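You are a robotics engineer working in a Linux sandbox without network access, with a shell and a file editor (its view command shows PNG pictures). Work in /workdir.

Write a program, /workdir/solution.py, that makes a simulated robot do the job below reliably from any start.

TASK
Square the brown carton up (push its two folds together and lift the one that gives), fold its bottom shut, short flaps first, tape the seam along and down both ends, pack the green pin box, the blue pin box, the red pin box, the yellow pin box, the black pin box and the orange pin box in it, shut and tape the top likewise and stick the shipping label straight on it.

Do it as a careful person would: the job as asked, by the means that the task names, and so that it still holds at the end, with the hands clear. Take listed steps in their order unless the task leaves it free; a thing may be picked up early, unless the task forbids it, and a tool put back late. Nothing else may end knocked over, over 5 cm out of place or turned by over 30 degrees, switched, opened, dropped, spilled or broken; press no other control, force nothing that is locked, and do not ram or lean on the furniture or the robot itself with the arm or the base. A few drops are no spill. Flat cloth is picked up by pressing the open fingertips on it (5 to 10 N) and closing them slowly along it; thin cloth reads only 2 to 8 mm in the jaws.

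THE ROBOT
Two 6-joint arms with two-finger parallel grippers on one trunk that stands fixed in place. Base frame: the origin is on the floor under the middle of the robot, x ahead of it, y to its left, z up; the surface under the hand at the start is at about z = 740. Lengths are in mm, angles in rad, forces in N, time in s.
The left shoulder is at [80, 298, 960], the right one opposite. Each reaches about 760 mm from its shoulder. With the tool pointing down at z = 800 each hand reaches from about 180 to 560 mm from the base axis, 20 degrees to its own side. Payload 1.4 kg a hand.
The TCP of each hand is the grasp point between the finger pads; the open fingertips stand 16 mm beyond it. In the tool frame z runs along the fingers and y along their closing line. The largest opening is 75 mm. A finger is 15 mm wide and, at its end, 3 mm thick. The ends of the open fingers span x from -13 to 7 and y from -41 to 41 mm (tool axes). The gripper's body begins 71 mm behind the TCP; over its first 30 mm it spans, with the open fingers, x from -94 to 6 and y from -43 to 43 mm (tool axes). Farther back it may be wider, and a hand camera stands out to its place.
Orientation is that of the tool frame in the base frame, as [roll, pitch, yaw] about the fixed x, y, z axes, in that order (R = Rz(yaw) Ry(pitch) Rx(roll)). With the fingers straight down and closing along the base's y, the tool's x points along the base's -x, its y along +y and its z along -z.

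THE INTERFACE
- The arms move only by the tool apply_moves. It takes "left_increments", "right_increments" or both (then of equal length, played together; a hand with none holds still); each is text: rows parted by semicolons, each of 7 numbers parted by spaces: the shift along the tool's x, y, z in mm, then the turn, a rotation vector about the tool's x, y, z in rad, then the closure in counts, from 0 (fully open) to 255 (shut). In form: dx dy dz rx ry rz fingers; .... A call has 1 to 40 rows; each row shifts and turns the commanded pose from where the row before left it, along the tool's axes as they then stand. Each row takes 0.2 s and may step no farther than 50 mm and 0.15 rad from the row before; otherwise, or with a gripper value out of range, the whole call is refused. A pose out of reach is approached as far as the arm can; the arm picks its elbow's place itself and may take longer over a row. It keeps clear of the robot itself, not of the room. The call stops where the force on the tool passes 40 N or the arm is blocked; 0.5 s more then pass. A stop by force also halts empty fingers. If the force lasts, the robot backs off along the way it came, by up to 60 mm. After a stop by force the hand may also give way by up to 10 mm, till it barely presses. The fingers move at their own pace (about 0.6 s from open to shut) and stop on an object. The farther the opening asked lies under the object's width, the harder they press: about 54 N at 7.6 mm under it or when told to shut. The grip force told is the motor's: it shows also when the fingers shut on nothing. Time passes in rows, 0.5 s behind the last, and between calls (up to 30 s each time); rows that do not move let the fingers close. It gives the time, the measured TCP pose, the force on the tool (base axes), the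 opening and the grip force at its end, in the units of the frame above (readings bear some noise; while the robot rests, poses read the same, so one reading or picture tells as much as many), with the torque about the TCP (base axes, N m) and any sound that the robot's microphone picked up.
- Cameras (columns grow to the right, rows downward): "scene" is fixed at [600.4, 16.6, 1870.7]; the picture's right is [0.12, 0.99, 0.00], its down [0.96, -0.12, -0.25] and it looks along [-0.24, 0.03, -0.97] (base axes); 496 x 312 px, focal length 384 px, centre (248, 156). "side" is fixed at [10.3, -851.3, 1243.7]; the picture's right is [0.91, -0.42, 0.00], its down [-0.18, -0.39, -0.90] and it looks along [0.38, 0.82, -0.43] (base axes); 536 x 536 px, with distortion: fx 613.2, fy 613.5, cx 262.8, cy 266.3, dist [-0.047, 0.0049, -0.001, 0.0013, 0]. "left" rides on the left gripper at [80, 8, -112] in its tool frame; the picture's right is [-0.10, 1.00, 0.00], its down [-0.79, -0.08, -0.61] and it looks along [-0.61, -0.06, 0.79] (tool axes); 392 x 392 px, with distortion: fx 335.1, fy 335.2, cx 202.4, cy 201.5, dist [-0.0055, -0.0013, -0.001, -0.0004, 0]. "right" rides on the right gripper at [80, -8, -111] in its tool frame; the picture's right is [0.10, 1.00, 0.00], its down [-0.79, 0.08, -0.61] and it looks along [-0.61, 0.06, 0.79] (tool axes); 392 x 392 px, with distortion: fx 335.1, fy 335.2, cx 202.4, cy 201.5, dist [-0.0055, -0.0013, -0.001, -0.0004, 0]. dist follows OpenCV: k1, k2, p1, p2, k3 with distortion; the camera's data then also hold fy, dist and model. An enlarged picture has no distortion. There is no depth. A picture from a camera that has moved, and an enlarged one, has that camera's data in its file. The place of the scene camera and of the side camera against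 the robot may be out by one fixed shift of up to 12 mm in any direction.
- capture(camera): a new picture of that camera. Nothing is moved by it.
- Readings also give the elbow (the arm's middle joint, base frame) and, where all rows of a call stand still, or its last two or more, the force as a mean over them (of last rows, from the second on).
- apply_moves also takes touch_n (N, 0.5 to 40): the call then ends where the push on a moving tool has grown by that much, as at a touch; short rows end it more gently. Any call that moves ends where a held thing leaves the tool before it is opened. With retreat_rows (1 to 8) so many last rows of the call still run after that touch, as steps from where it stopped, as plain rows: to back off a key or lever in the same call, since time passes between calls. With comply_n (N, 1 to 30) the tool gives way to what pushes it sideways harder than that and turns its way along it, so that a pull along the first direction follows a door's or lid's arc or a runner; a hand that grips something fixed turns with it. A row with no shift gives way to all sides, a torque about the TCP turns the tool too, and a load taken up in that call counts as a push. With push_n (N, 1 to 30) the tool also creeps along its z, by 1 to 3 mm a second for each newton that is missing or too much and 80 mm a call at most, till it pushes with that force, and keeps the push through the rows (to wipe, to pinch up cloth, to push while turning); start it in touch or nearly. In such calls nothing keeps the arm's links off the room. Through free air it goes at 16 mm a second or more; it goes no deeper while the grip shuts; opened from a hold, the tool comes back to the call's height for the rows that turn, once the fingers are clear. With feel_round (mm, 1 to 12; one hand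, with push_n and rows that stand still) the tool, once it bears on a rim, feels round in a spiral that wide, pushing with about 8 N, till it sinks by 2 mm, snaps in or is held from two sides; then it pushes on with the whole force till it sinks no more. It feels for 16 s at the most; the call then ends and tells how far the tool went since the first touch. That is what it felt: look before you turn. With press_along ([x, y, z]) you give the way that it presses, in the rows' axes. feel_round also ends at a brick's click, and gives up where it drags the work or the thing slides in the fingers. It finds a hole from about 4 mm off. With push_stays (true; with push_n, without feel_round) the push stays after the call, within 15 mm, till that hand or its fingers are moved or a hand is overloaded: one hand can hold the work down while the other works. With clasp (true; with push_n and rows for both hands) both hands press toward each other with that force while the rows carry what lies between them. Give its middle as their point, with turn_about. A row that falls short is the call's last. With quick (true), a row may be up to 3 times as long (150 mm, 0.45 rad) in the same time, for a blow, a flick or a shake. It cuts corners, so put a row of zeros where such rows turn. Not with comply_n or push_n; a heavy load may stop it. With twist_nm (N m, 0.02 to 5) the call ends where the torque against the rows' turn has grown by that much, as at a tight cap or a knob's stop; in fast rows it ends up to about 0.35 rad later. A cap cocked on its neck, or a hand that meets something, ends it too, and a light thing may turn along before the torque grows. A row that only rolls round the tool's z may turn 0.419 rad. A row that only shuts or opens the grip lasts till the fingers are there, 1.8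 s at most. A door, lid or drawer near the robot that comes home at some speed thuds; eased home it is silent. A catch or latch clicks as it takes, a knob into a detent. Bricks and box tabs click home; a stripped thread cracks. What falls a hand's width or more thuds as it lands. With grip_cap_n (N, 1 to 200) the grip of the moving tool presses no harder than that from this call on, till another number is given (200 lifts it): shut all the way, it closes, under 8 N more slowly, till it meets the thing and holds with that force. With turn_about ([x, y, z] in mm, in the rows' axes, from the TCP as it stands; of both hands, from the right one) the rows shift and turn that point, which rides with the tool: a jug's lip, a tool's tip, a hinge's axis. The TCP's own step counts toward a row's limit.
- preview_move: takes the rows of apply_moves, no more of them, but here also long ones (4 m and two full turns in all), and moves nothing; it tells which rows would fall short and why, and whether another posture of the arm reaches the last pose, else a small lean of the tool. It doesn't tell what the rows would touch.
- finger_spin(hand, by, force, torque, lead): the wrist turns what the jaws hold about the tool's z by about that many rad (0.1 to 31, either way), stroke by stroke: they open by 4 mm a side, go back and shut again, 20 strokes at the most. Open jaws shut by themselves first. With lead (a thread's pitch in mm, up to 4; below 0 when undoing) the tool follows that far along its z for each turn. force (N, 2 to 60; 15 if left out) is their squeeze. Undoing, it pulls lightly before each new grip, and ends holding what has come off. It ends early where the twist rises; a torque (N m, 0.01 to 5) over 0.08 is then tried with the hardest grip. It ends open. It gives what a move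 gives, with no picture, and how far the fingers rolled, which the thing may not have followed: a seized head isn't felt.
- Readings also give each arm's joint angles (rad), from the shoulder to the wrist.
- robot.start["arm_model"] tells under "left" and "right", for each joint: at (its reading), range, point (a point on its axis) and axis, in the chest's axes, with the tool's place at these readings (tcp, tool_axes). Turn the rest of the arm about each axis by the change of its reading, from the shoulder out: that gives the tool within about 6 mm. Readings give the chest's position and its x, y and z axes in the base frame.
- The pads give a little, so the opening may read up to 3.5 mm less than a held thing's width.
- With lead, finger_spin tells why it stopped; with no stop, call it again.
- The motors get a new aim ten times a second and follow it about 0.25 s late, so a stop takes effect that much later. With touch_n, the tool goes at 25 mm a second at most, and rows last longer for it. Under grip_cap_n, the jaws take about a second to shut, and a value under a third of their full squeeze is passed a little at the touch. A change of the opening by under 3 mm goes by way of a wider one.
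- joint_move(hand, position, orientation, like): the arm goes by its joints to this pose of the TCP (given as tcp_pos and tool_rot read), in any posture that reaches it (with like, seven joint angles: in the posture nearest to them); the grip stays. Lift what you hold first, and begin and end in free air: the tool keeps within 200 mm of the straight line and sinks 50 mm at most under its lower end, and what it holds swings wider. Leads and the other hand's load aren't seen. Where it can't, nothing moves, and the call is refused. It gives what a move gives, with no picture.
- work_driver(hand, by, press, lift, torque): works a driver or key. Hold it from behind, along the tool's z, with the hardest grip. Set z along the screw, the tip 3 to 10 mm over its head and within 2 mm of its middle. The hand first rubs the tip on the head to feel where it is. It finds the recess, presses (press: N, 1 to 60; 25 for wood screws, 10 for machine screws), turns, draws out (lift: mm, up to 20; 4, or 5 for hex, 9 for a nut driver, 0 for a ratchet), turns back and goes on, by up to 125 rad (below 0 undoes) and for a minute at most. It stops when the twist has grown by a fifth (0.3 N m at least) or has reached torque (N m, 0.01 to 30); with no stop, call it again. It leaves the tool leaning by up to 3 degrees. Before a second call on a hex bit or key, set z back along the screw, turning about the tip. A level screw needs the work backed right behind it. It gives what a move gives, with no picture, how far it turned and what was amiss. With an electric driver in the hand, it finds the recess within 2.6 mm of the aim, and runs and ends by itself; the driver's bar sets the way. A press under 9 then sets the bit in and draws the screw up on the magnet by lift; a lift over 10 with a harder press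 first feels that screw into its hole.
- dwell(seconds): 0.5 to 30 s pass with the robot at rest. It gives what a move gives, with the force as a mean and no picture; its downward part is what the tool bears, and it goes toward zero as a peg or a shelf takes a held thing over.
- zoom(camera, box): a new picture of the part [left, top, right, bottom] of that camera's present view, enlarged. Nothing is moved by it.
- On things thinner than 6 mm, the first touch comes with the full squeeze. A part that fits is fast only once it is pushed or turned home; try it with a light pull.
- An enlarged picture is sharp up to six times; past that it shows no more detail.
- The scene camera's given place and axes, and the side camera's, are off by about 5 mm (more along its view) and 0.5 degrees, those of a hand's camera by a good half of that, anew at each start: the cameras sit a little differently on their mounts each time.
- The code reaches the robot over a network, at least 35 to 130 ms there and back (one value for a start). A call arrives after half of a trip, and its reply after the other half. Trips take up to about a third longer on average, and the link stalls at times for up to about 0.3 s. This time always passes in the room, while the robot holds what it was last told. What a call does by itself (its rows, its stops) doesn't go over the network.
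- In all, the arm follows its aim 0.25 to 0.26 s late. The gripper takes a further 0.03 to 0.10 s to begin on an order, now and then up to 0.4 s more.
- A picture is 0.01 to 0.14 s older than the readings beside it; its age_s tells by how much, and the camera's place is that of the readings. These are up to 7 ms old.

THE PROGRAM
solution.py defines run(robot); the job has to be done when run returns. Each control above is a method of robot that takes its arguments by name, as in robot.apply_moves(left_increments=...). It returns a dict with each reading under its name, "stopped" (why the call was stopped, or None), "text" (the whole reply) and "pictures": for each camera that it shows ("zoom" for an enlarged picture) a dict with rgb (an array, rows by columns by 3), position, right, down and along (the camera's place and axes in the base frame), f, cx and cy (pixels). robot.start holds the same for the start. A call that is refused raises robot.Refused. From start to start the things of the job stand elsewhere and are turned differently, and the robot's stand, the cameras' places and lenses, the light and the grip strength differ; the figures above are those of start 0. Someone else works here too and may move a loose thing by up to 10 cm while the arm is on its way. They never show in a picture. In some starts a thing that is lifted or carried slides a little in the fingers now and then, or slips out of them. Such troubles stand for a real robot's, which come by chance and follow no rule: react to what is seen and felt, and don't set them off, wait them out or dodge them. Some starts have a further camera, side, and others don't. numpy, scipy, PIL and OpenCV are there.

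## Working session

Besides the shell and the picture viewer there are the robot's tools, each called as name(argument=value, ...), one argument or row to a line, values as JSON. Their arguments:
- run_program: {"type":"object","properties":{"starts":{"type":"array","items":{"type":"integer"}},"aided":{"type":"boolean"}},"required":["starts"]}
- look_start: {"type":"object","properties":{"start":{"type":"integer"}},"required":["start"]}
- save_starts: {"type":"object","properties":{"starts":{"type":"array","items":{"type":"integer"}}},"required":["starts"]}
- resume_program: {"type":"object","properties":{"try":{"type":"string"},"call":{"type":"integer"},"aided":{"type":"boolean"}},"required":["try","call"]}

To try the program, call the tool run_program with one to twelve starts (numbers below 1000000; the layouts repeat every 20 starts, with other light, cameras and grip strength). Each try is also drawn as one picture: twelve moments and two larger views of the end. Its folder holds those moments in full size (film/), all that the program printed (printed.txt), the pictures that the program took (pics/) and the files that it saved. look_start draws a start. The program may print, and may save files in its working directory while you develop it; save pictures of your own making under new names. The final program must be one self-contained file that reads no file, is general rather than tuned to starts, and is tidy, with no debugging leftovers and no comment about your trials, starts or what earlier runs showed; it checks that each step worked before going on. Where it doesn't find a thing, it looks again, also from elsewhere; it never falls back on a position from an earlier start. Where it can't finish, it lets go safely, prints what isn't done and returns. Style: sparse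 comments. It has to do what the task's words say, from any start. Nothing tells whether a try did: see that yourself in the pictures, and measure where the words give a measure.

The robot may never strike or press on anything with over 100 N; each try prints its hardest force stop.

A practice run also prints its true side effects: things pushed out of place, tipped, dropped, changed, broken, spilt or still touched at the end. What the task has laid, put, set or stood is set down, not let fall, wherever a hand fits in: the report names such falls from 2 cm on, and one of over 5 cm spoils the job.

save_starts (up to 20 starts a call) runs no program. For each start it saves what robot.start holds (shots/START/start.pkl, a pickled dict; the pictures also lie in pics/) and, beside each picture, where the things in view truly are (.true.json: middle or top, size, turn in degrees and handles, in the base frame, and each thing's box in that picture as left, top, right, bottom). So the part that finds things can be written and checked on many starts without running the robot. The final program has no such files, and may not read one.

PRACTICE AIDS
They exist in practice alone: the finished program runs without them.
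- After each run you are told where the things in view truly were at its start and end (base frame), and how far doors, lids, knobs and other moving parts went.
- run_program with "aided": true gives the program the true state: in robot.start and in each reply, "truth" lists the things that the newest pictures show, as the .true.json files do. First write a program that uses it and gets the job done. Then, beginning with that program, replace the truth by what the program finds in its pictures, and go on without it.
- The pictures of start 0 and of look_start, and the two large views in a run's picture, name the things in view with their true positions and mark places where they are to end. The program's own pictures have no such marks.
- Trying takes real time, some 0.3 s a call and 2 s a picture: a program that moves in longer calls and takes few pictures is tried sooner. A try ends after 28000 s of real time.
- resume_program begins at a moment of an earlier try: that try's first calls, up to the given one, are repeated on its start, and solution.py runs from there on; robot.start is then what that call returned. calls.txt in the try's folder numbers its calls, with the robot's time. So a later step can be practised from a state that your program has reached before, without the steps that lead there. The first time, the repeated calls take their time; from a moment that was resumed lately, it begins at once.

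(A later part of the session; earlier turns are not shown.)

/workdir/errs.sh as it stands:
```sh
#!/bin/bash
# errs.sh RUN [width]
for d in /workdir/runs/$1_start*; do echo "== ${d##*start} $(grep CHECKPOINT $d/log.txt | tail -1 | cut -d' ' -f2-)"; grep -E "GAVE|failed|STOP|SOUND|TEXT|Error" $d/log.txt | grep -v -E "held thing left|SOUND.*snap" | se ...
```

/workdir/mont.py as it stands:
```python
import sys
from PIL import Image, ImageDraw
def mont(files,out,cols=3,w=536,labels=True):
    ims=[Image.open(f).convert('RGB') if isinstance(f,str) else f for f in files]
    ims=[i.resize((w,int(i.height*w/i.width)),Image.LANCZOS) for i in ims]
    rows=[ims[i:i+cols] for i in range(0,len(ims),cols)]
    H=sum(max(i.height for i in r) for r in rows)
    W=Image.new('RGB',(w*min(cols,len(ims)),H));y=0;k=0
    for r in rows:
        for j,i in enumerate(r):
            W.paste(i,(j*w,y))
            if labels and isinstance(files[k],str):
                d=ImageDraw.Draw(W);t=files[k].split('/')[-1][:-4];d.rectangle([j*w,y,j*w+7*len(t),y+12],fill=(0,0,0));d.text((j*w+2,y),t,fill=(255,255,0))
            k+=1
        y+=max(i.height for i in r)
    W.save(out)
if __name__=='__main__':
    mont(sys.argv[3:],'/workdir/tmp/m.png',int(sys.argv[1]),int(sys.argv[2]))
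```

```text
truly, at the start (base frame, mm): brown carton middle [439.0, 57.0, 742.0], turned -100.0 degrees; pin box middle [323.0, 270.0, 755.0], turned 157.0 degrees; brown carton inside top [397.0, 65.0, 823.0], turned -100.0 degrees; pin box middle [353.0, 371.0, 755.0], turned 4.0 degrees; pin box middle [494.0, 281.0, 755.0], turned -87.0 degrees; pin box middle [464.0, 395.0, 755.0], turned -75.0 degrees; pin box middle [580.0, 313.0, 755.0], turned -66.0 degrees; pin box middle [566.0, 419.0, 755.0], turned 67.0 degrees; shipping label middle [511.0, -459.0, 815.0], turned -119.0 degrees; brown carton back bottom flap middle [324.0, -85.0, 751.0], turned to 0.0 degrees (shut 90.0, open 0.0); brown carton right bottom flap middle [323.0, -115.0, 745.0], turned to -0.0 degrees (shut 90.0, open 0.0); brown carton front bottom flap middle [351.0, 73.0, 742.0], turned to 0.0 degrees (shut 90.0, open 0.0); brown carton left bottom flap middle [360.0, 102.0, 748.0], turned to 0.0 degrees (shut 90.0, open 0.0); brown carton back wall middle [412.0, -100.0, 751.0], turned to 178.0 degrees (shut 90.0, open 0.0); brown carton right wall middle [406.0, -130.0, 745.0], turned to 2.0 degrees (shut 90.0, open 0.0); brown carton left wall middle [444.0, 87.0, 748.0], turned to 2.0 degrees (shut 90.0, open 0.0)
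truly, at the end (base frame, mm): brown carton middle [446.0, -45.0, 790.0], turned -89.0 degrees; pin box middle [398.0, -111.0, 762.0], turned 93.0 degrees; brown carton inside top [364.0, -47.0, 748.0], turned -89.0 degrees; pin box middle [396.0, -27.0, 761.0], turned -87.0 degrees; pin box middle [335.0, -123.0, 762.0], turned 92.0 degrees; pin box middle [332.0, -28.0, 761.0], turned 92.0 degrees; pin box middle [395.0, -58.0, 792.0], turned -87.0 degrees; pin box middle [332.0, -49.0, 790.0], turned -88.0 degrees; shipping label middle [321.0, -44.0, 840.0], turned 1.0 degrees; label feeder middle [533.0, -472.0, 777.0], turned -119.0 degrees; red tape gun middle [429.0, -288.0, 769.0], turned 1.0 degrees
truly, parts that move: brown carton back bottom flap turns from 90 (shut) to 0 (open) degrees: 0 at the start, -14 to 90.5 on the way, 90 at the end; brown carton right bottom flap turns from 90 (shut) to 0 (open) degrees: -0 at the start, -0 to 172 on the way, 89.7 at the end; brown carton front bottom flap turns from 90 (shut) to 0 (open) degrees: 0 at the start, -4.6 to 90.5 on the way, 90 at the end; brown carton left bottom flap turns from 90 (shut) to 0 (open) degrees: 0 at the start, 0 to 171.5 on the way, 89.7 at the end; brown carton back wall turns from 90 (shut) to 0 (open) degrees: 178 at the start, 45 to 178 on the way, 92 at the end; brown carton right wall turns from 90 (shut) to 0 (open) degrees: 2 at the start, 2 to 135 on the way, 88 at the end; brown carton left wall turns from 90 (shut) to 0 (open) degrees: 2 at the start, 2 to 101.5 on the way, 88 at the end; brown carton left top flap turns from 90 (shut) to 0 (open) degrees: 0 at the start, -1.4 to 91.5 on the way, 89.7 at the end

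start 59: the program ran to its end; ended at 1165 s after 690 calls; force stops 0; side effects: none; picture: runs/062_start59/film.png
truly, at the start (base frame, mm): brown carton middle [390.0, 116.0, 742.0], turned -81.0 degrees; pin box middle [376.0, 307.0, 755.0], turned 15.0 degrees; brown carton inside top [349.0, 109.0, 823.0], turned -81.0 degrees; pin box middle [315.0, 480.0, 755.0], turned -110.0 degrees; pin box middle [489.0, 344.0, 755.0], turned 131.0 degrees; pin box middle [407.0, 449.0, 755.0], turned -60.0 degrees; pin box middle [596.0, 348.0, 755.0], turned -26.0 degrees; pin box middle [598.0, 459.0, 755.0], turned -134.0 degrees; shipping label middle [416.0, -419.0, 815.0], turned -77.0 degrees; brown carton back bottom flap middle [328.0, -57.0, 751.0], turned to 0.0 degrees (shut 90.0, open 0.0); brown carton front bottom flap middle [303.0, 101.0, 742.0], turned to 0.0 degrees (shut 90.0, open 0.0); brown carton left bottom flap middle [302.0, 132.0, 748.0], turned to 0.0 degrees (shut 90.0, open 0.0); brown carton back wall middle [416.0, -42.0, 751.0], turned to 178.0 degrees (shut 90.0, open 0.0); brown carton left wall middle [385.0, 145.0, 748.0], turned to 2.0 degrees (shut 90.0, open 0.0); brown carton back top flap middle [504.0, -28.0, 751.0], turned to 0.0 degrees (shut 90.0, open 0.0); brown carton front top flap middle [478.0, 130.0, 742.0], turned to 0.0 degrees (shut 90.0, open 0.0)
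truly, at the end (base frame, mm): brown carton middle [443.0, -43.0, 790.0], turned -87.0 degrees; pin box middle [399.0, -111.0, 762.0], turned -84.0 degrees; brown carton inside top [361.0, -46.0, 748.0], turned -87.0 degrees; pin box middle [393.0, -23.0, 761.0], turned 94.0 degrees; pin box middle [335.0, -115.0, 762.0], turned 92.0 degrees; pin box middle [330.0, -31.0, 761.0], turned 95.0 degrees; pin box middle [394.0, -57.0, 792.0], turned -86.0 degrees; pin box middle [331.0, -59.0, 792.0], turned 94.0 degrees; shipping label middle [327.0, -51.0, 840.0], turned 2.0 degrees; label feeder middle [441.0, -413.0, 777.0], turned -76.0 degrees
truly, parts that move: brown carton back bottom flap turns from 90 (shut) to 0 (open) degrees: 0 at the start, -16.7 to 90.5 on the way, 90 at the end; brown carton front bottom flap turns from 90 (shut) to 0 (open) degrees: 0 at the start, -10 to 90.5 on the way, 90 at the end; brown carton left bottom flap turns from 90 (shut) to 0 (open) degrees: 0 at the start, 0 to 172 on the way, 89.7 at the end; brown carton back wall turns from 90 (shut) to 0 (open) degrees: 178 at the start, 45 to 178 on the way, 92.4 at the end; brown carton left wall turns from 90 (shut) to 0 (open) degrees: 2 at the start, 2 to 135 on the way, 87.6 at the end; brown carton back top flap turns from 90 (shut) to 0 (open) degrees: 0 at the start, -1.4 to 90.3 on the way, 90 at the end; brown carton front top flap turns from 90 (shut) to 0 (open) degrees: 0 at the start, -4.4 to 90.3 on the way, 90 at the end; brown carton left top flap turns from 90 (shut) to 0 (open) degrees: 0 at the start, -1.4 to 94.6 on the way, 89.7 at the end

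start 44: the program ran to its end; ended at 1324 s after 755 calls; force stops 0; side effects: none; picture: runs/062_start44/film.png
truly, at the start (base frame, mm): brown carton middle [304.0, -27.0, 742.0], turned -82.0 degrees; pin box middle [208.0, 188.0, 755.0], turned 95.0 degrees; brown carton inside top [262.0, -33.0, 823.0], turned -82.0 degrees; pin box middle [288.0, 354.0, 755.0], turned 60.0 degrees; pin box middle [316.0, 188.0, 755.0], turned 138.0 degrees; pin box middle [529.0, 259.0, 755.0], turned -24.0 degrees; pin box middle [435.0, 201.0, 755.0], turned -101.0 degrees; pin box middle [562.0, 366.0, 755.0], turned -151.0 degrees; shipping label middle [413.0, -562.0, 815.0], turned -109.0 degrees; brown carton left wall middle [300.0, 3.0, 748.0], turned to 2.0 degrees (shut 90.0, open 0.0); brown carton left bottom flap middle [215.0, -9.0, 748.0], turned to 0.0 degrees (shut 90.0, open 0.0); brown carton front bottom flap middle [216.0, -39.0, 742.0], turned to 0.0 degrees (shut 90.0, open 0.0); brown carton left top flap middle [384.0, 15.0, 748.0], turned to 0.0 degrees (shut 90.0, open 0.0); brown carton front top flap middle [392.0, -15.0, 742.0], turned to 0.0 degrees (shut 90.0, open 0.0); brown carton back wall middle [326.0, -185.0, 751.0], turned to 178.0 degrees (shut 90.0, open 0.0); brown carton back bottom flap middle [238.0, -198.0, 751.0], turned to 0.0 degrees (shut 90.0, open 0.0)
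truly, at the end (base frame, mm): brown carton middle [414.0, -50.0, 790.0], turned -90.0 degrees; pin box middle [365.0, -116.0, 762.0], turned 92.0 degrees; brown carton inside top [332.0, -49.0, 748.0], turned -90.0 degrees; pin box middle [364.0, -30.0, 761.0], turned -88.0 degrees; pin box middle [302.0, -113.0, 762.0], turned 89.0 degrees; pin box middle [303.0, -32.0, 761.0], turned -88.0 degrees; pin box middle [362.0, -62.0, 792.0], turned 92.0 degrees; pin box middle [302.0, -63.0, 792.0], turned 92.0 degrees; shipping label middle [293.0, -54.0, 840.0], turned -1.0 degrees; red tape gun middle [389.0, -396.0, 769.0], turned -10.0 degrees; label feeder middle [438.0, -570.0, 777.0], turned -109.0 degrees; brown carton right wall middle [331.0, -164.0, 790.0], turned to 87.6 degrees (shut 90.0, open 0.0); brown carton right top flap middle [330.0, -124.0, 834.0], turned to 89.7 degrees (shut 90.0, open 0.0)
truly, parts that move: brown carton left wall turns from 90 (shut) to 0 (open) degrees: 2 at the start, 2 to 135 on the way, 87.6 at the end; brown carton left bottom flap turns from 90 (shut) to 0 (open) degrees: 0 at the start, 0 to 171.8 on the way, 89.7 at the end; brown carton front bottom flap turns from 90 (shut) to 0 (open) degrees: 0 at the start, -5.6 to 90.5 on the way, 90 at the end; brown carton left top flap turns from 90 (shut) to 0 (open) degrees: 0 at the start, -1.5 to 92.2 on the way, 89.7 at the end; brown carton front top flap turns from 90 (shut) to 0 (open) degrees: 0 at the start, -1.5 to 90.3 on the way, 90 at the end; brown carton back wall turns from 90 (shut) to 0 (open) degrees: 178 at the start, 45 to 178 on the way, 92.4 at the end; brown carton back bottom flap turns from 90 (shut) to 0 (open) degrees: 0 at the start, -21.9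 to 90.4 on the way, 90 at the end; door lever turns from 0 (shut) to 40 (open) degrees: -0 at the start, -0 to -0 on the way, -0 at the end

start 60: the program ran to its end; ended at 1090 s after 663 calls; force stops 0; side effects: none; picture: runs/062_start60/film.png
truly, at the start (base frame, mm): brown carton middle [435.0, 87.0, 742.0], turned -84.0 degrees; pin box middle [315.0, 317.0, 755.0], turned -93.0 degrees; brown carton inside top [393.0, 82.0, 823.0], turned -84.0 degrees; pin box middle [354.0, 459.0, 755.0], turned -162.0 degrees; pin box middle [396.0, 262.0, 755.0], turned -49.0 degrees; pin box middle [507.0, 438.0, 755.0], turned -114.0 degrees; pin box middle [524.0, 306.0, 755.0], turned -119.0 degrees; pin box middle [601.0, 437.0, 755.0], turned -71.0 degrees; shipping label middle [326.0, -471.0, 815.0], turned -85.0 degrees; brown carton back bottom flap middle [362.0, -81.0, 751.0], turned to 0.0 degrees (shut 90.0, open 0.0); brown carton front bottom flap middle [346.0, 78.0, 742.0], turned to 0.0 degrees (shut 90.0, open 0.0); brown carton left bottom flap middle [347.0, 108.0, 748.0], turned to 0.0 degrees (shut 90.0, open 0.0); brown carton back wall middle [451.0, -72.0, 751.0], turned to 178.0 degrees (shut 90.0, open 0.0); brown carton left wall middle [432.0, 117.0, 748.0], turned to 2.0 degrees (shut 90.0, open 0.0); brown carton back top flap middle [539.0, -64.0, 751.0], turned to 0.0 degrees (shut 90.0, open 0.0); brown carton front top flap middle [523.0, 95.0, 742.0], turned to 0.0 degrees (shut 90.0, open 0.0)
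truly, at the end (base frame, mm): brown carton middle [455.0, -38.0, 790.0], turned -89.0 degrees; pin box middle [407.0, -106.0, 762.0], turned 92.0 degrees; brown carton inside top [373.0, -40.0, 748.0], turned -89.0 degrees; pin box middle [405.0, -22.0, 761.0], turned 92.0 degrees; pin box middle [346.0, -106.0, 762.0], turned -88.0 degrees; pin box middle [344.0, -24.0, 761.0], turned 92.0 degrees; pin box middle [406.0, -53.0, 792.0], turned 93.0 degrees; pin box middle [345.0, -58.0, 792.0], turned 94.0 degrees; shipping label middle [342.0, -38.0, 840.0], turned 2.0 degrees; label feeder middle [352.0, -469.0, 777.0], turned -85.0 degrees
truly, parts that move: brown carton back bottom flap turns from 90 (shut) to 0 (open) degrees: 0 at the start, -14.5 to 90.5 on the way, 90 at the end; brown carton front bottom flap turns from 90 (shut) to 0 (open) degrees: 0 at the start, -9.7 to 90.5 on the way, 90 at the end; brown carton left bottom flap turns from 90 (shut) to 0 (open) degrees: 0 at the start, 0 to 172 on the way, 89.7 at the end; brown carton back wall turns from 90 (shut) to 0 (open) degrees: 178 at the start, 45 to 178 on the way, 92.4 at the end; brown carton left wall turns from 90 (shut) to 0 (open) degrees: 2 at the start, 2 to 135 on the way, 87.6 at the end; brown carton back top flap turns from 90 (shut) to 0 (open) degrees: 0 at the start, -1.4 to 90.3 on the way, 90 at the end; brown carton front top flap turns from 90 (shut) to 0 (open) degrees: 0 at the start, -3.3 to 90.3 on the way, 90 at the end; brown carton left top flap turns from 90 (shut) to 0 (open) degrees: 0 at the start, -1.5 to 93.3 on the way, 89.7 at the end

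start 61: the program ran to its end; ended at 1150 s after 704 calls; force stops 0; side effects: none; picture: runs/062_start61/film.png
truly, at the start (base frame, mm): brown carton middle [378.0, 80.0, 742.0], turned -90.0 degrees; pin box middle [650.0, 338.0, 755.0], turned -124.0 degrees; brown carton inside top [336.0, 80.0, 823.0], turned -90.0 degrees; pin box middle [545.0, 404.0, 755.0], turned 3.0 degrees; pin box middle [390.0, 318.0, 755.0], turned 109.0 degrees; pin box middle [310.0, 333.0, 755.0], turned -103.0 degrees; pin box middle [513.0, 264.0, 755.0], turned -161.0 degrees; pin box middle [433.0, 435.0, 755.0], turned -45.0 degrees; shipping label middle [405.0, -471.0, 815.0], turned -82.0 degrees; brown carton back bottom flap middle [289.0, -80.0, 751.0], turned to 0.0 degrees (shut 90.0, open 0.0); brown carton front bottom flap middle [289.0, 80.0, 742.0], turned to 0.0 degrees (shut 90.0, open 0.0); brown carton left bottom flap middle [293.0, 110.0, 748.0], turned to 0.0 degrees (shut 90.0, open 0.0); brown carton back wall middle [378.0, -80.0, 751.0], turned to 178.0 degrees (shut 90.0, open 0.0); brown carton left wall middle [378.0, 110.0, 748.0], turned to 2.0 degrees (shut 90.0, open 0.0); brown carton back top flap middle [467.0, -80.0, 751.0], turned to 0.0 degrees (shut 90.0, open 0.0); brown carton front top flap middle [467.0, 80.0, 742.0], turned to 0.0 degrees (shut 90.0, open 0.0)
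truly, at the end (base frame, mm): brown carton middle [449.0, -43.0, 790.0], turned -86.0 degrees; pin box middle [341.0, -111.0, 762.0], turned 92.0 degrees; brown carton inside top [367.0, -48.0, 748.0], turned -86.0 degrees; pin box middle [405.0, -119.0, 762.0], turned -86.0 degrees; pin box middle [395.0, -24.0, 761.0], turned 94.0 degrees; pin box middle [334.0, -24.0, 762.0], turned 94.0 degrees; pin box middle [396.0, -45.0, 790.0], turned 94.0 degrees; pin box middle [340.0, -62.0, 792.0], turned -84.0 degrees; shipping label middle [333.0, -43.0, 840.0], turned 5.0 degrees; label feeder middle [431.0, -467.0, 777.0], turned -82.0 degrees
truly, parts that move: brown carton back bottom flap turns from 90 (shut) to 0 (open) degrees: 0 at the start, -13.1 to 90.4 on the way, 90 at the end; brown carton front bottom flap turns from 90 (shut) to 0 (open) degrees: 0 at the start, -5.4 to 90.4 on the way, 90 at the end; brown carton left bottom flap turns from 90 (shut) to 0 (open) degrees: 0 at the start, 0 to 171.6 on the way, 89.7 at the end; brown carton back wall turns from 90 (shut) to 0 (open) degrees: 178 at the start, 45 to 178 on the way, 91 at the end; brown carton left wall turns from 90 (shut) to 0 (open) degrees: 2 at the start, 2 to 135 on the way, 89 at the end; brown carton back top flap turns from 90 (shut) to 0 (open) degrees: 0 at the start, -1.4 to 90.3 on the way, 89.9 at the end; brown carton front top flap turns from 90 (shut) to 0 (open) degrees: 0 at the start, -10.6 to 90.3 on the way, 90 at the end; brown carton left top flap turns from 90 (shut) to 0 (open) degrees: 0 at the start, -1.4 to 90 on the way, 89.7 at the end

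start 62: the program ran to its end; ended at 1063 s after 564 calls; force stops 0; side effects: none; picture: runs/062_start62/film.png
truly, at the start (base frame, mm): brown carton middle [334.0, 56.0, 742.0], turned -86.0 degrees; pin box middle [253.0, 224.0, 755.0], turned -28.0 degrees; brown carton inside top [292.0, 53.0, 823.0], turned -86.0 degrees; pin box middle [357.0, 433.0, 755.0], turned -26.0 degrees; pin box middle [356.0, 272.0, 755.0], turned 175.0 degrees; pin box middle [234.0, 397.0, 755.0], turned 14.0 degrees; pin box middle [459.0, 280.0, 755.0], turned -33.0 degrees; pin box middle [470.0, 378.0, 755.0], turned 120.0 degrees; shipping label middle [402.0, -497.0, 815.0], turned -111.0 degrees; brown carton front bottom flap middle [245.0, 50.0, 742.0], turned to 0.0 degrees (shut 90.0, open 0.0); brown carton left bottom flap middle [247.0, 80.0, 748.0], turned to 0.0 degrees (shut 90.0, open 0.0); brown carton left wall middle [332.0, 86.0, 748.0], turned to 2.0 degrees (shut 90.0, open 0.0); brown carton back bottom flap middle [256.0, -110.0, 751.0], turned to 0.0 degrees (shut 90.0, open 0.0); brown carton back wall middle [344.0, -104.0, 751.0], turned to 178.0 degrees (shut 90.0, open 0.0); brown carton right bottom flap middle [262.0, -139.0, 745.0], turned to -0.0 degrees (shut 90.0, open 0.0); brown carton right wall middle [346.0, -134.0, 745.0], turned to 2.0 degrees (shut 90.0, open 0.0)
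truly, at the end (base frame, mm): brown carton middle [401.0, 5.0, 790.0], turned -52.0 degrees; pin box middle [247.0, 138.0, 755.0], turned -29.0 degrees; brown carton inside top [336.0, -46.0, 748.0], turned -52.0 degrees; pin box middle [357.0, 433.0, 755.0], turned -26.0 degrees; pin box middle [356.0, 272.0, 755.0], turned 175.0 degrees; pin box middle [234.0, 397.0, 755.0], turned 14.0 degrees; pin box middle [459.0, 280.0, 755.0], turned -33.0 degrees; pin box middle [470.0, 378.0, 755.0], turned 120.0 degrees; shipping label middle [402.0, -497.0, 815.0], turned -111.0 degrees; brown carton left top flap middle [269.0, 40.0, 875.0], turned to 0.0 degrees (shut 90.0, open 0.0); brown carton front top flap middle [400.0, 4.0, 879.0], turned to 1.4 degrees (shut 90.0, open 0.0); brown carton back top flap middle [277.0, -101.0, 879.0], turned to 1.2 degrees (shut 90.0, open 0.0); brown carton right top flap middle [407.0, -136.0, 875.0], turned to -0.0 degrees (shut 90.0, open 0.0); brown carton left wall middle [269.0, 40.0, 790.0], turned to 87.6 degrees (shut 90.0, open 0.0); brown carton back wall middle [276.0, -101.0, 790.0], turned to 92.4 degrees (shut 90.0, open 0.0); brown carton left bottom flap middle [296.0, 9.0, 746.0], turned to 90.3 degrees (shut 90.0, open 0.0)
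truly, parts that move: brown carton front bottom flap turns from 90 (shut) to 0 (open) degrees: 0 at the start, -9 to 90.4 on the way, 90.2 at the end; brown carton left bottom flap turns from 90 (shut) to 0 (open) degrees: 0 at the start, 0 to 169.7 on the way, 90.3 at the end; brown carton left wall turns from 90 (shut) to 0 (open) degrees: 2 at the start, 2 to 100.4 on the way, 87.6 at the end; brown carton back bottom flap turns from 90 (shut) to 0 (open) degrees: 0 at the start, -17.6 to 90.4 on the way, 90.1 at the end; brown carton back wall turns from 90 (shut) to 0 (open) degrees: 178 at the start, 45 to 178 on the way, 92.4 at the end; brown carton right bottom flap turns from 90 (shut) to 0 (open) degrees: -0 at the start, -0 to 170.1 on the way, 90.6 at the end; brown carton right wall turns from 90 (shut) to 0 (open) degrees: 2 at the start, 2 to 135 on the way, 87.6 at the end; brown carton left top flap turns from 90 (shut) to 0 (open) degrees: 0 at the start, 0 to 0 on the way, 0 at the end

start 63: the program ran to its end; ended at 1216 s after 691 calls; force stops 0; side effects: none; picture: runs/062_start63/film.png
truly, at the start (base frame, mm): brown carton middle [375.0, 85.0, 742.0], turned -90.0 degrees; pin box middle [326.0, 305.0, 755.0], turned 16.0 degrees; brown carton inside top [333.0, 85.0, 823.0], turned -90.0 degrees; pin box middle [276.0, 470.0, 755.0], turned 135.0 degrees; pin box middle [512.0, 443.0, 755.0], turned -129.0 degrees; pin box middle [420.0, 339.0, 755.0], turned -84.0 degrees; pin box middle [534.0, 323.0, 755.0], turned 176.0 degrees; pin box middle [473.0, 244.0, 755.0], turned 148.0 degrees; shipping label middle [375.0, -445.0, 815.0], turned -90.0 degrees; brown carton back bottom flap middle [286.0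, -75.0, 751.0], turned to 0.0 degrees (shut 90.0, open 0.0); brown carton front bottom flap middle [286.0, 85.0, 742.0], turned to 0.0 degrees (shut 90.0, open 0.0); brown carton left bottom flap middle [290.0, 115.0, 748.0], turned to 0.0 degrees (shut 90.0, open 0.0); brown carton back wall middle [375.0, -75.0, 751.0], turned to 178.0 degrees (shut 90.0, open 0.0); brown carton left wall middle [375.0, 115.0, 748.0], turned to 2.0 degrees (shut 90.0, open 0.0); brown carton back top flap middle [464.0, -75.0, 751.0], turned to 0.0 degrees (shut 90.0, open 0.0); brown carton front top flap middle [464.0, 85.0, 742.0], turned to 0.0 degrees (shut 90.0, open 0.0)
truly, at the end (base frame, mm): brown carton middle [423.0, -42.0, 790.0], turned -88.0 degrees; pin box middle [379.0, -110.0, 762.0], turned -86.0 degrees; brown carton inside top [341.0, -45.0, 748.0], turned -88.0 degrees; pin box middle [371.0, -24.0, 761.0], turned 92.0 degrees; pin box middle [316.0, -121.0, 762.0], turned 92.0 degrees; pin box middle [310.0, -28.0, 761.0], turned 93.0 degrees; pin box middle [376.0, -65.0, 792.0], turned 93.0 degrees; pin box middle [312.0, -47.0, 790.0], turned 92.0 degrees; shipping label middle [301.0, -46.0, 841.0], turned 2.0 degrees; label feeder middle [401.0, -445.0, 777.0], turned -90.0 degrees; red tape gun middle [405.0, -290.0, 769.0], turned 3.0 degrees
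truly, parts that move: brown carton back bottom flap turns from 90 (shut) to 0 (open) degrees: 0 at the start, -13.8 to 90.5 on the way, 90 at the end; brown carton front bottom flap turns from 90 (shut) to 0 (open) degrees: 0 at the start, -5.9 to 90.4 on the way, 90 at the end; brown carton left bottom flap turns from 90 (shut) to 0 (open) degrees: 0 at the start, 0 to 172 on the way, 89.7 at the end; brown carton back wall turns from 90 (shut) to 0 (open) degrees: 178 at the start, 45 to 178 on the way, 91.6 at the end; brown carton left wall turns from 90 (shut) to 0 (open) degrees: 2 at the start, 2 to 135 on the way, 88.4 at the end; brown carton back top flap turns from 90 (shut) to 0 (open) degrees: 0 at the start, -1.4 to 90.3 on the way, 89.9 at the end; brown carton front top flap turns from 90 (shut) to 0 (open) degrees: 0 at the start, -11.9 to 90.3 on the way, 90 at the end; brown carton left top flap turns from 90 (shut) to 0 (open) degrees: 0 at the start, -1.4 to 91.4 on the way, 89.7 at the end

start 65: the program ran to its end; ended at 1154 s after 670 calls; force stops 0; side effects: none; picture: runs/062_start65/film.png
truly, at the start (base frame, mm): brown carton middle [375.0, 85.0, 742.0], turned -90.0 degrees; pin box middle [485.0, 466.0, 755.0], turned 18.0 degrees; brown carton inside top [333.0, 85.0, 823.0], turned -90.0 degrees; pin box middle [252.0, 391.0, 755.0], turned -11.0 degrees; pin box middle [270.0, 489.0, 755.0], turned 87.0 degrees; pin box middle [386.0, 443.0, 755.0], turned 118.0 degrees; pin box middle [549.0, 364.0, 755.0], turned -82.0 degrees; pin box middle [466.0, 275.0, 755.0], turned -149.0 degrees; shipping label middle [375.0, -445.0, 815.0], turned -90.0 degrees; brown carton back bottom flap middle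 [286.0, -75.0, 751.0], turned to 0.0 degrees (shut 90.0, open 0.0); brown carton front bottom flap middle [286.0, 85.0, 742.0], turned to 0.0 degrees (shut 90.0, open 0.0); brown carton left bottom flap middle [290.0, 115.0, 748.0], turned to 0.0 degrees (shut 90.0, open 0.0); brown carton back wall middle [375.0, -75.0, 751.0], turned to 178.0 degrees (shut 90.0, open 0.0); brown carton left wall middle [375.0, 115.0, 748.0], turned to 2.0 degrees (shut 90.0, open 0.0); brown carton back top flap middle [464.0, -75.0, 751.0], turned to 0.0 degrees (shut 90.0, open 0.0); brown carton front top flap middle [464.0, 85.0, 742.0], turned to 0.0 degrees (shut 90.0, open 0.0)
truly, at the end (base frame, mm): brown carton middle [420.0, -42.0, 790.0], turned -89.0 degrees; pin box middle [373.0, -112.0, 762.0], turned -88.0 degrees; brown carton inside top [338.0, -43.0, 748.0], turned -89.0 degrees; pin box middle [310.0, -111.0, 762.0], turned -90.0 degrees; pin box middle [369.0, -27.0, 761.0], turned -89.0 degrees; pin box middle [307.0, -26.0, 761.0], turned 93.0 degrees; pin box middle [369.0, -57.0, 792.0], turned 92.0 degrees; pin box middle [306.0, -59.0, 792.0], turned 92.0 degrees; shipping label middle [298.0, -41.0, 840.0], turned 1.0 degrees; label feeder middle [401.0, -445.0, 777.0], turned -90.0 degrees; red tape gun middle [406.0, -294.0, 769.0], turned 2.0 degrees
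truly, parts that move: brown carton back bottom flap turns from 90 (shut) to 0 (open) degrees: 0 at the start, -13.7 to 90.4 on the way, 90 at the end; brown carton front bottom flap turns from 90 (shut) to 0 (open) degrees: 0 at the start, -9.9 to 90.5 on the way, 90 at the end; brown carton left bottom flap turns from 90 (shut) to 0 (open) degrees: 0 at the start, 0 to 172 on the way, 89.7 at the end; brown carton back wall turns from 90 (shut) to 0 (open) degrees: 178 at the start, 45 to 178 on the way, 92.4 at the end; brown carton left wall turns from 90 (shut) to 0 (open) degrees: 2 at the start, 2 to 135 on the way, 87.6 at the end; brown carton back top flap turns from 90 (shut) to 0 (open) degrees: 0 at the start, -1.4 to 90.3 on the way, 90 at the end; brown carton front top flap turns from 90 (shut) to 0 (open) degrees: 0 at the start, -5.4 to 90.3 on the way, 90 at the end; brown carton left top flap turns from 90 (shut) to 0 (open) degrees: 0 at the start, -1.3 to 94.3 on the way, 89.7 at the end

start 67: the program ran to its end; ended at 1133 s after 662 calls; force stops 0; side effects: none; picture: runs/062_start67/film.png
truly, at the start (base frame, mm): brown carton middle [379.0, -47.0, 742.0], turned -93.0 degrees; pin box middle [588.0, 220.0, 755.0], turned 94.0 degrees; brown carton inside top [337.0, -44.0, 823.0], turned -93.0 degrees; pin box middle [243.0, 195.0, 755.0], turned 92.0 degrees; pin box middle [347.0, 143.0, 755.0], turned -10.0 degrees; pin box middle [337.0, 275.0, 755.0], turned -108.0 degrees; pin box middle [484.0, 204.0, 755.0], turned -18.0 degrees; pin box middle [426.0, 346.0, 755.0], turned 122.0 degrees; shipping label middle [295.0, -572.0, 815.0], turned -77.0 degrees; brown carton left bottom flap middle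 [296.0, -12.0, 748.0], turned to 0.0 degrees (shut 90.0, open 0.0); brown carton front bottom flap middle [290.0, -42.0, 742.0], turned to 0.0 degrees (shut 90.0, open 0.0); brown carton left wall middle [381.0, -17.0, 748.0], turned to 2.0 degrees (shut 90.0, open 0.0); brown carton back bottom flap middle [281.0, -201.0, 751.0], turned to 0.0 degrees (shut 90.0, open 0.0); brown carton back wall middle [370.0, -206.0, 751.0], turned to 178.0 degrees (shut 90.0, open 0.0); brown carton right bottom flap middle [283.0, -232.0, 745.0], turned to -0.0 degrees (shut 90.0, open 0.0); brown carton left top flap middle [466.0, -22.0, 748.0], turned to 0.0 degrees (shut 90.0, open 0.0)
truly, at the end (base frame, mm): brown carton middle [413.0, -42.0, 790.0], turned -90.0 degrees; pin box middle [364.0, -116.0, 762.0], turned 92.0 degrees; brown carton inside top [332.0, -42.0, 748.0], turned -90.0 degrees; pin box middle [363.0, -14.0, 762.0], turned 91.0 degrees; pin box middle [301.0, -110.0, 762.0], turned -92.0 degrees; pin box middle [300.0, -19.0, 762.0], turned 92.0 degrees; pin box middle [363.0, -42.0, 789.0], turned -88.0 degrees; pin box middle [302.0, -53.0, 792.0], turned 91.0 degrees; shipping label middle [292.0, -38.0, 840.0], turned 1.0 degrees; label feeder middle [320.0, -566.0, 777.0], turned -77.0 degrees; red tape gun middle [435.0, -396.0, 769.0], turned 6.0 degrees
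truly, parts that move: brown carton left bottom flap turns from 90 (shut) to 0 (open) degrees: 0 at the start, 0 to 170.1 on the way, 89.7 at the end; brown carton front bottom flap turns from 90 (shut) to 0 (open) degrees: 0 at the start, -7.2 to 90.5 on the way, 90 at the end; brown carton left wall turns from 90 (shut) to 0 (open) degrees: 2 at the start, 2 to 103.1 on the way, 87.8 at the end; brown carton back bottom flap turns from 90 (shut) to 0 (open) degrees: 0 at the start, -17.4 to 90.4 on the way, 90 at the end; brown carton back wall turns from 90 (shut) to 0 (open) degrees: 178 at the start, 45 to 178 on the way, 92.2 at the end; brown carton right bottom flap turns from 90 (shut) to 0 (open) degrees: -0 at the start, -0 to 170.5 on the way, 89.7 at the end; brown carton left top flap turns from 90 (shut) to 0 (open) degrees: 0 at the start, -1.4 to 90.3 on the way, 89.7 at the end; brown carton right wall turns from 90 (shut) to 0 (open) degrees: 2 at the start, 2 to 135 on the way, 87.8 at the end
```

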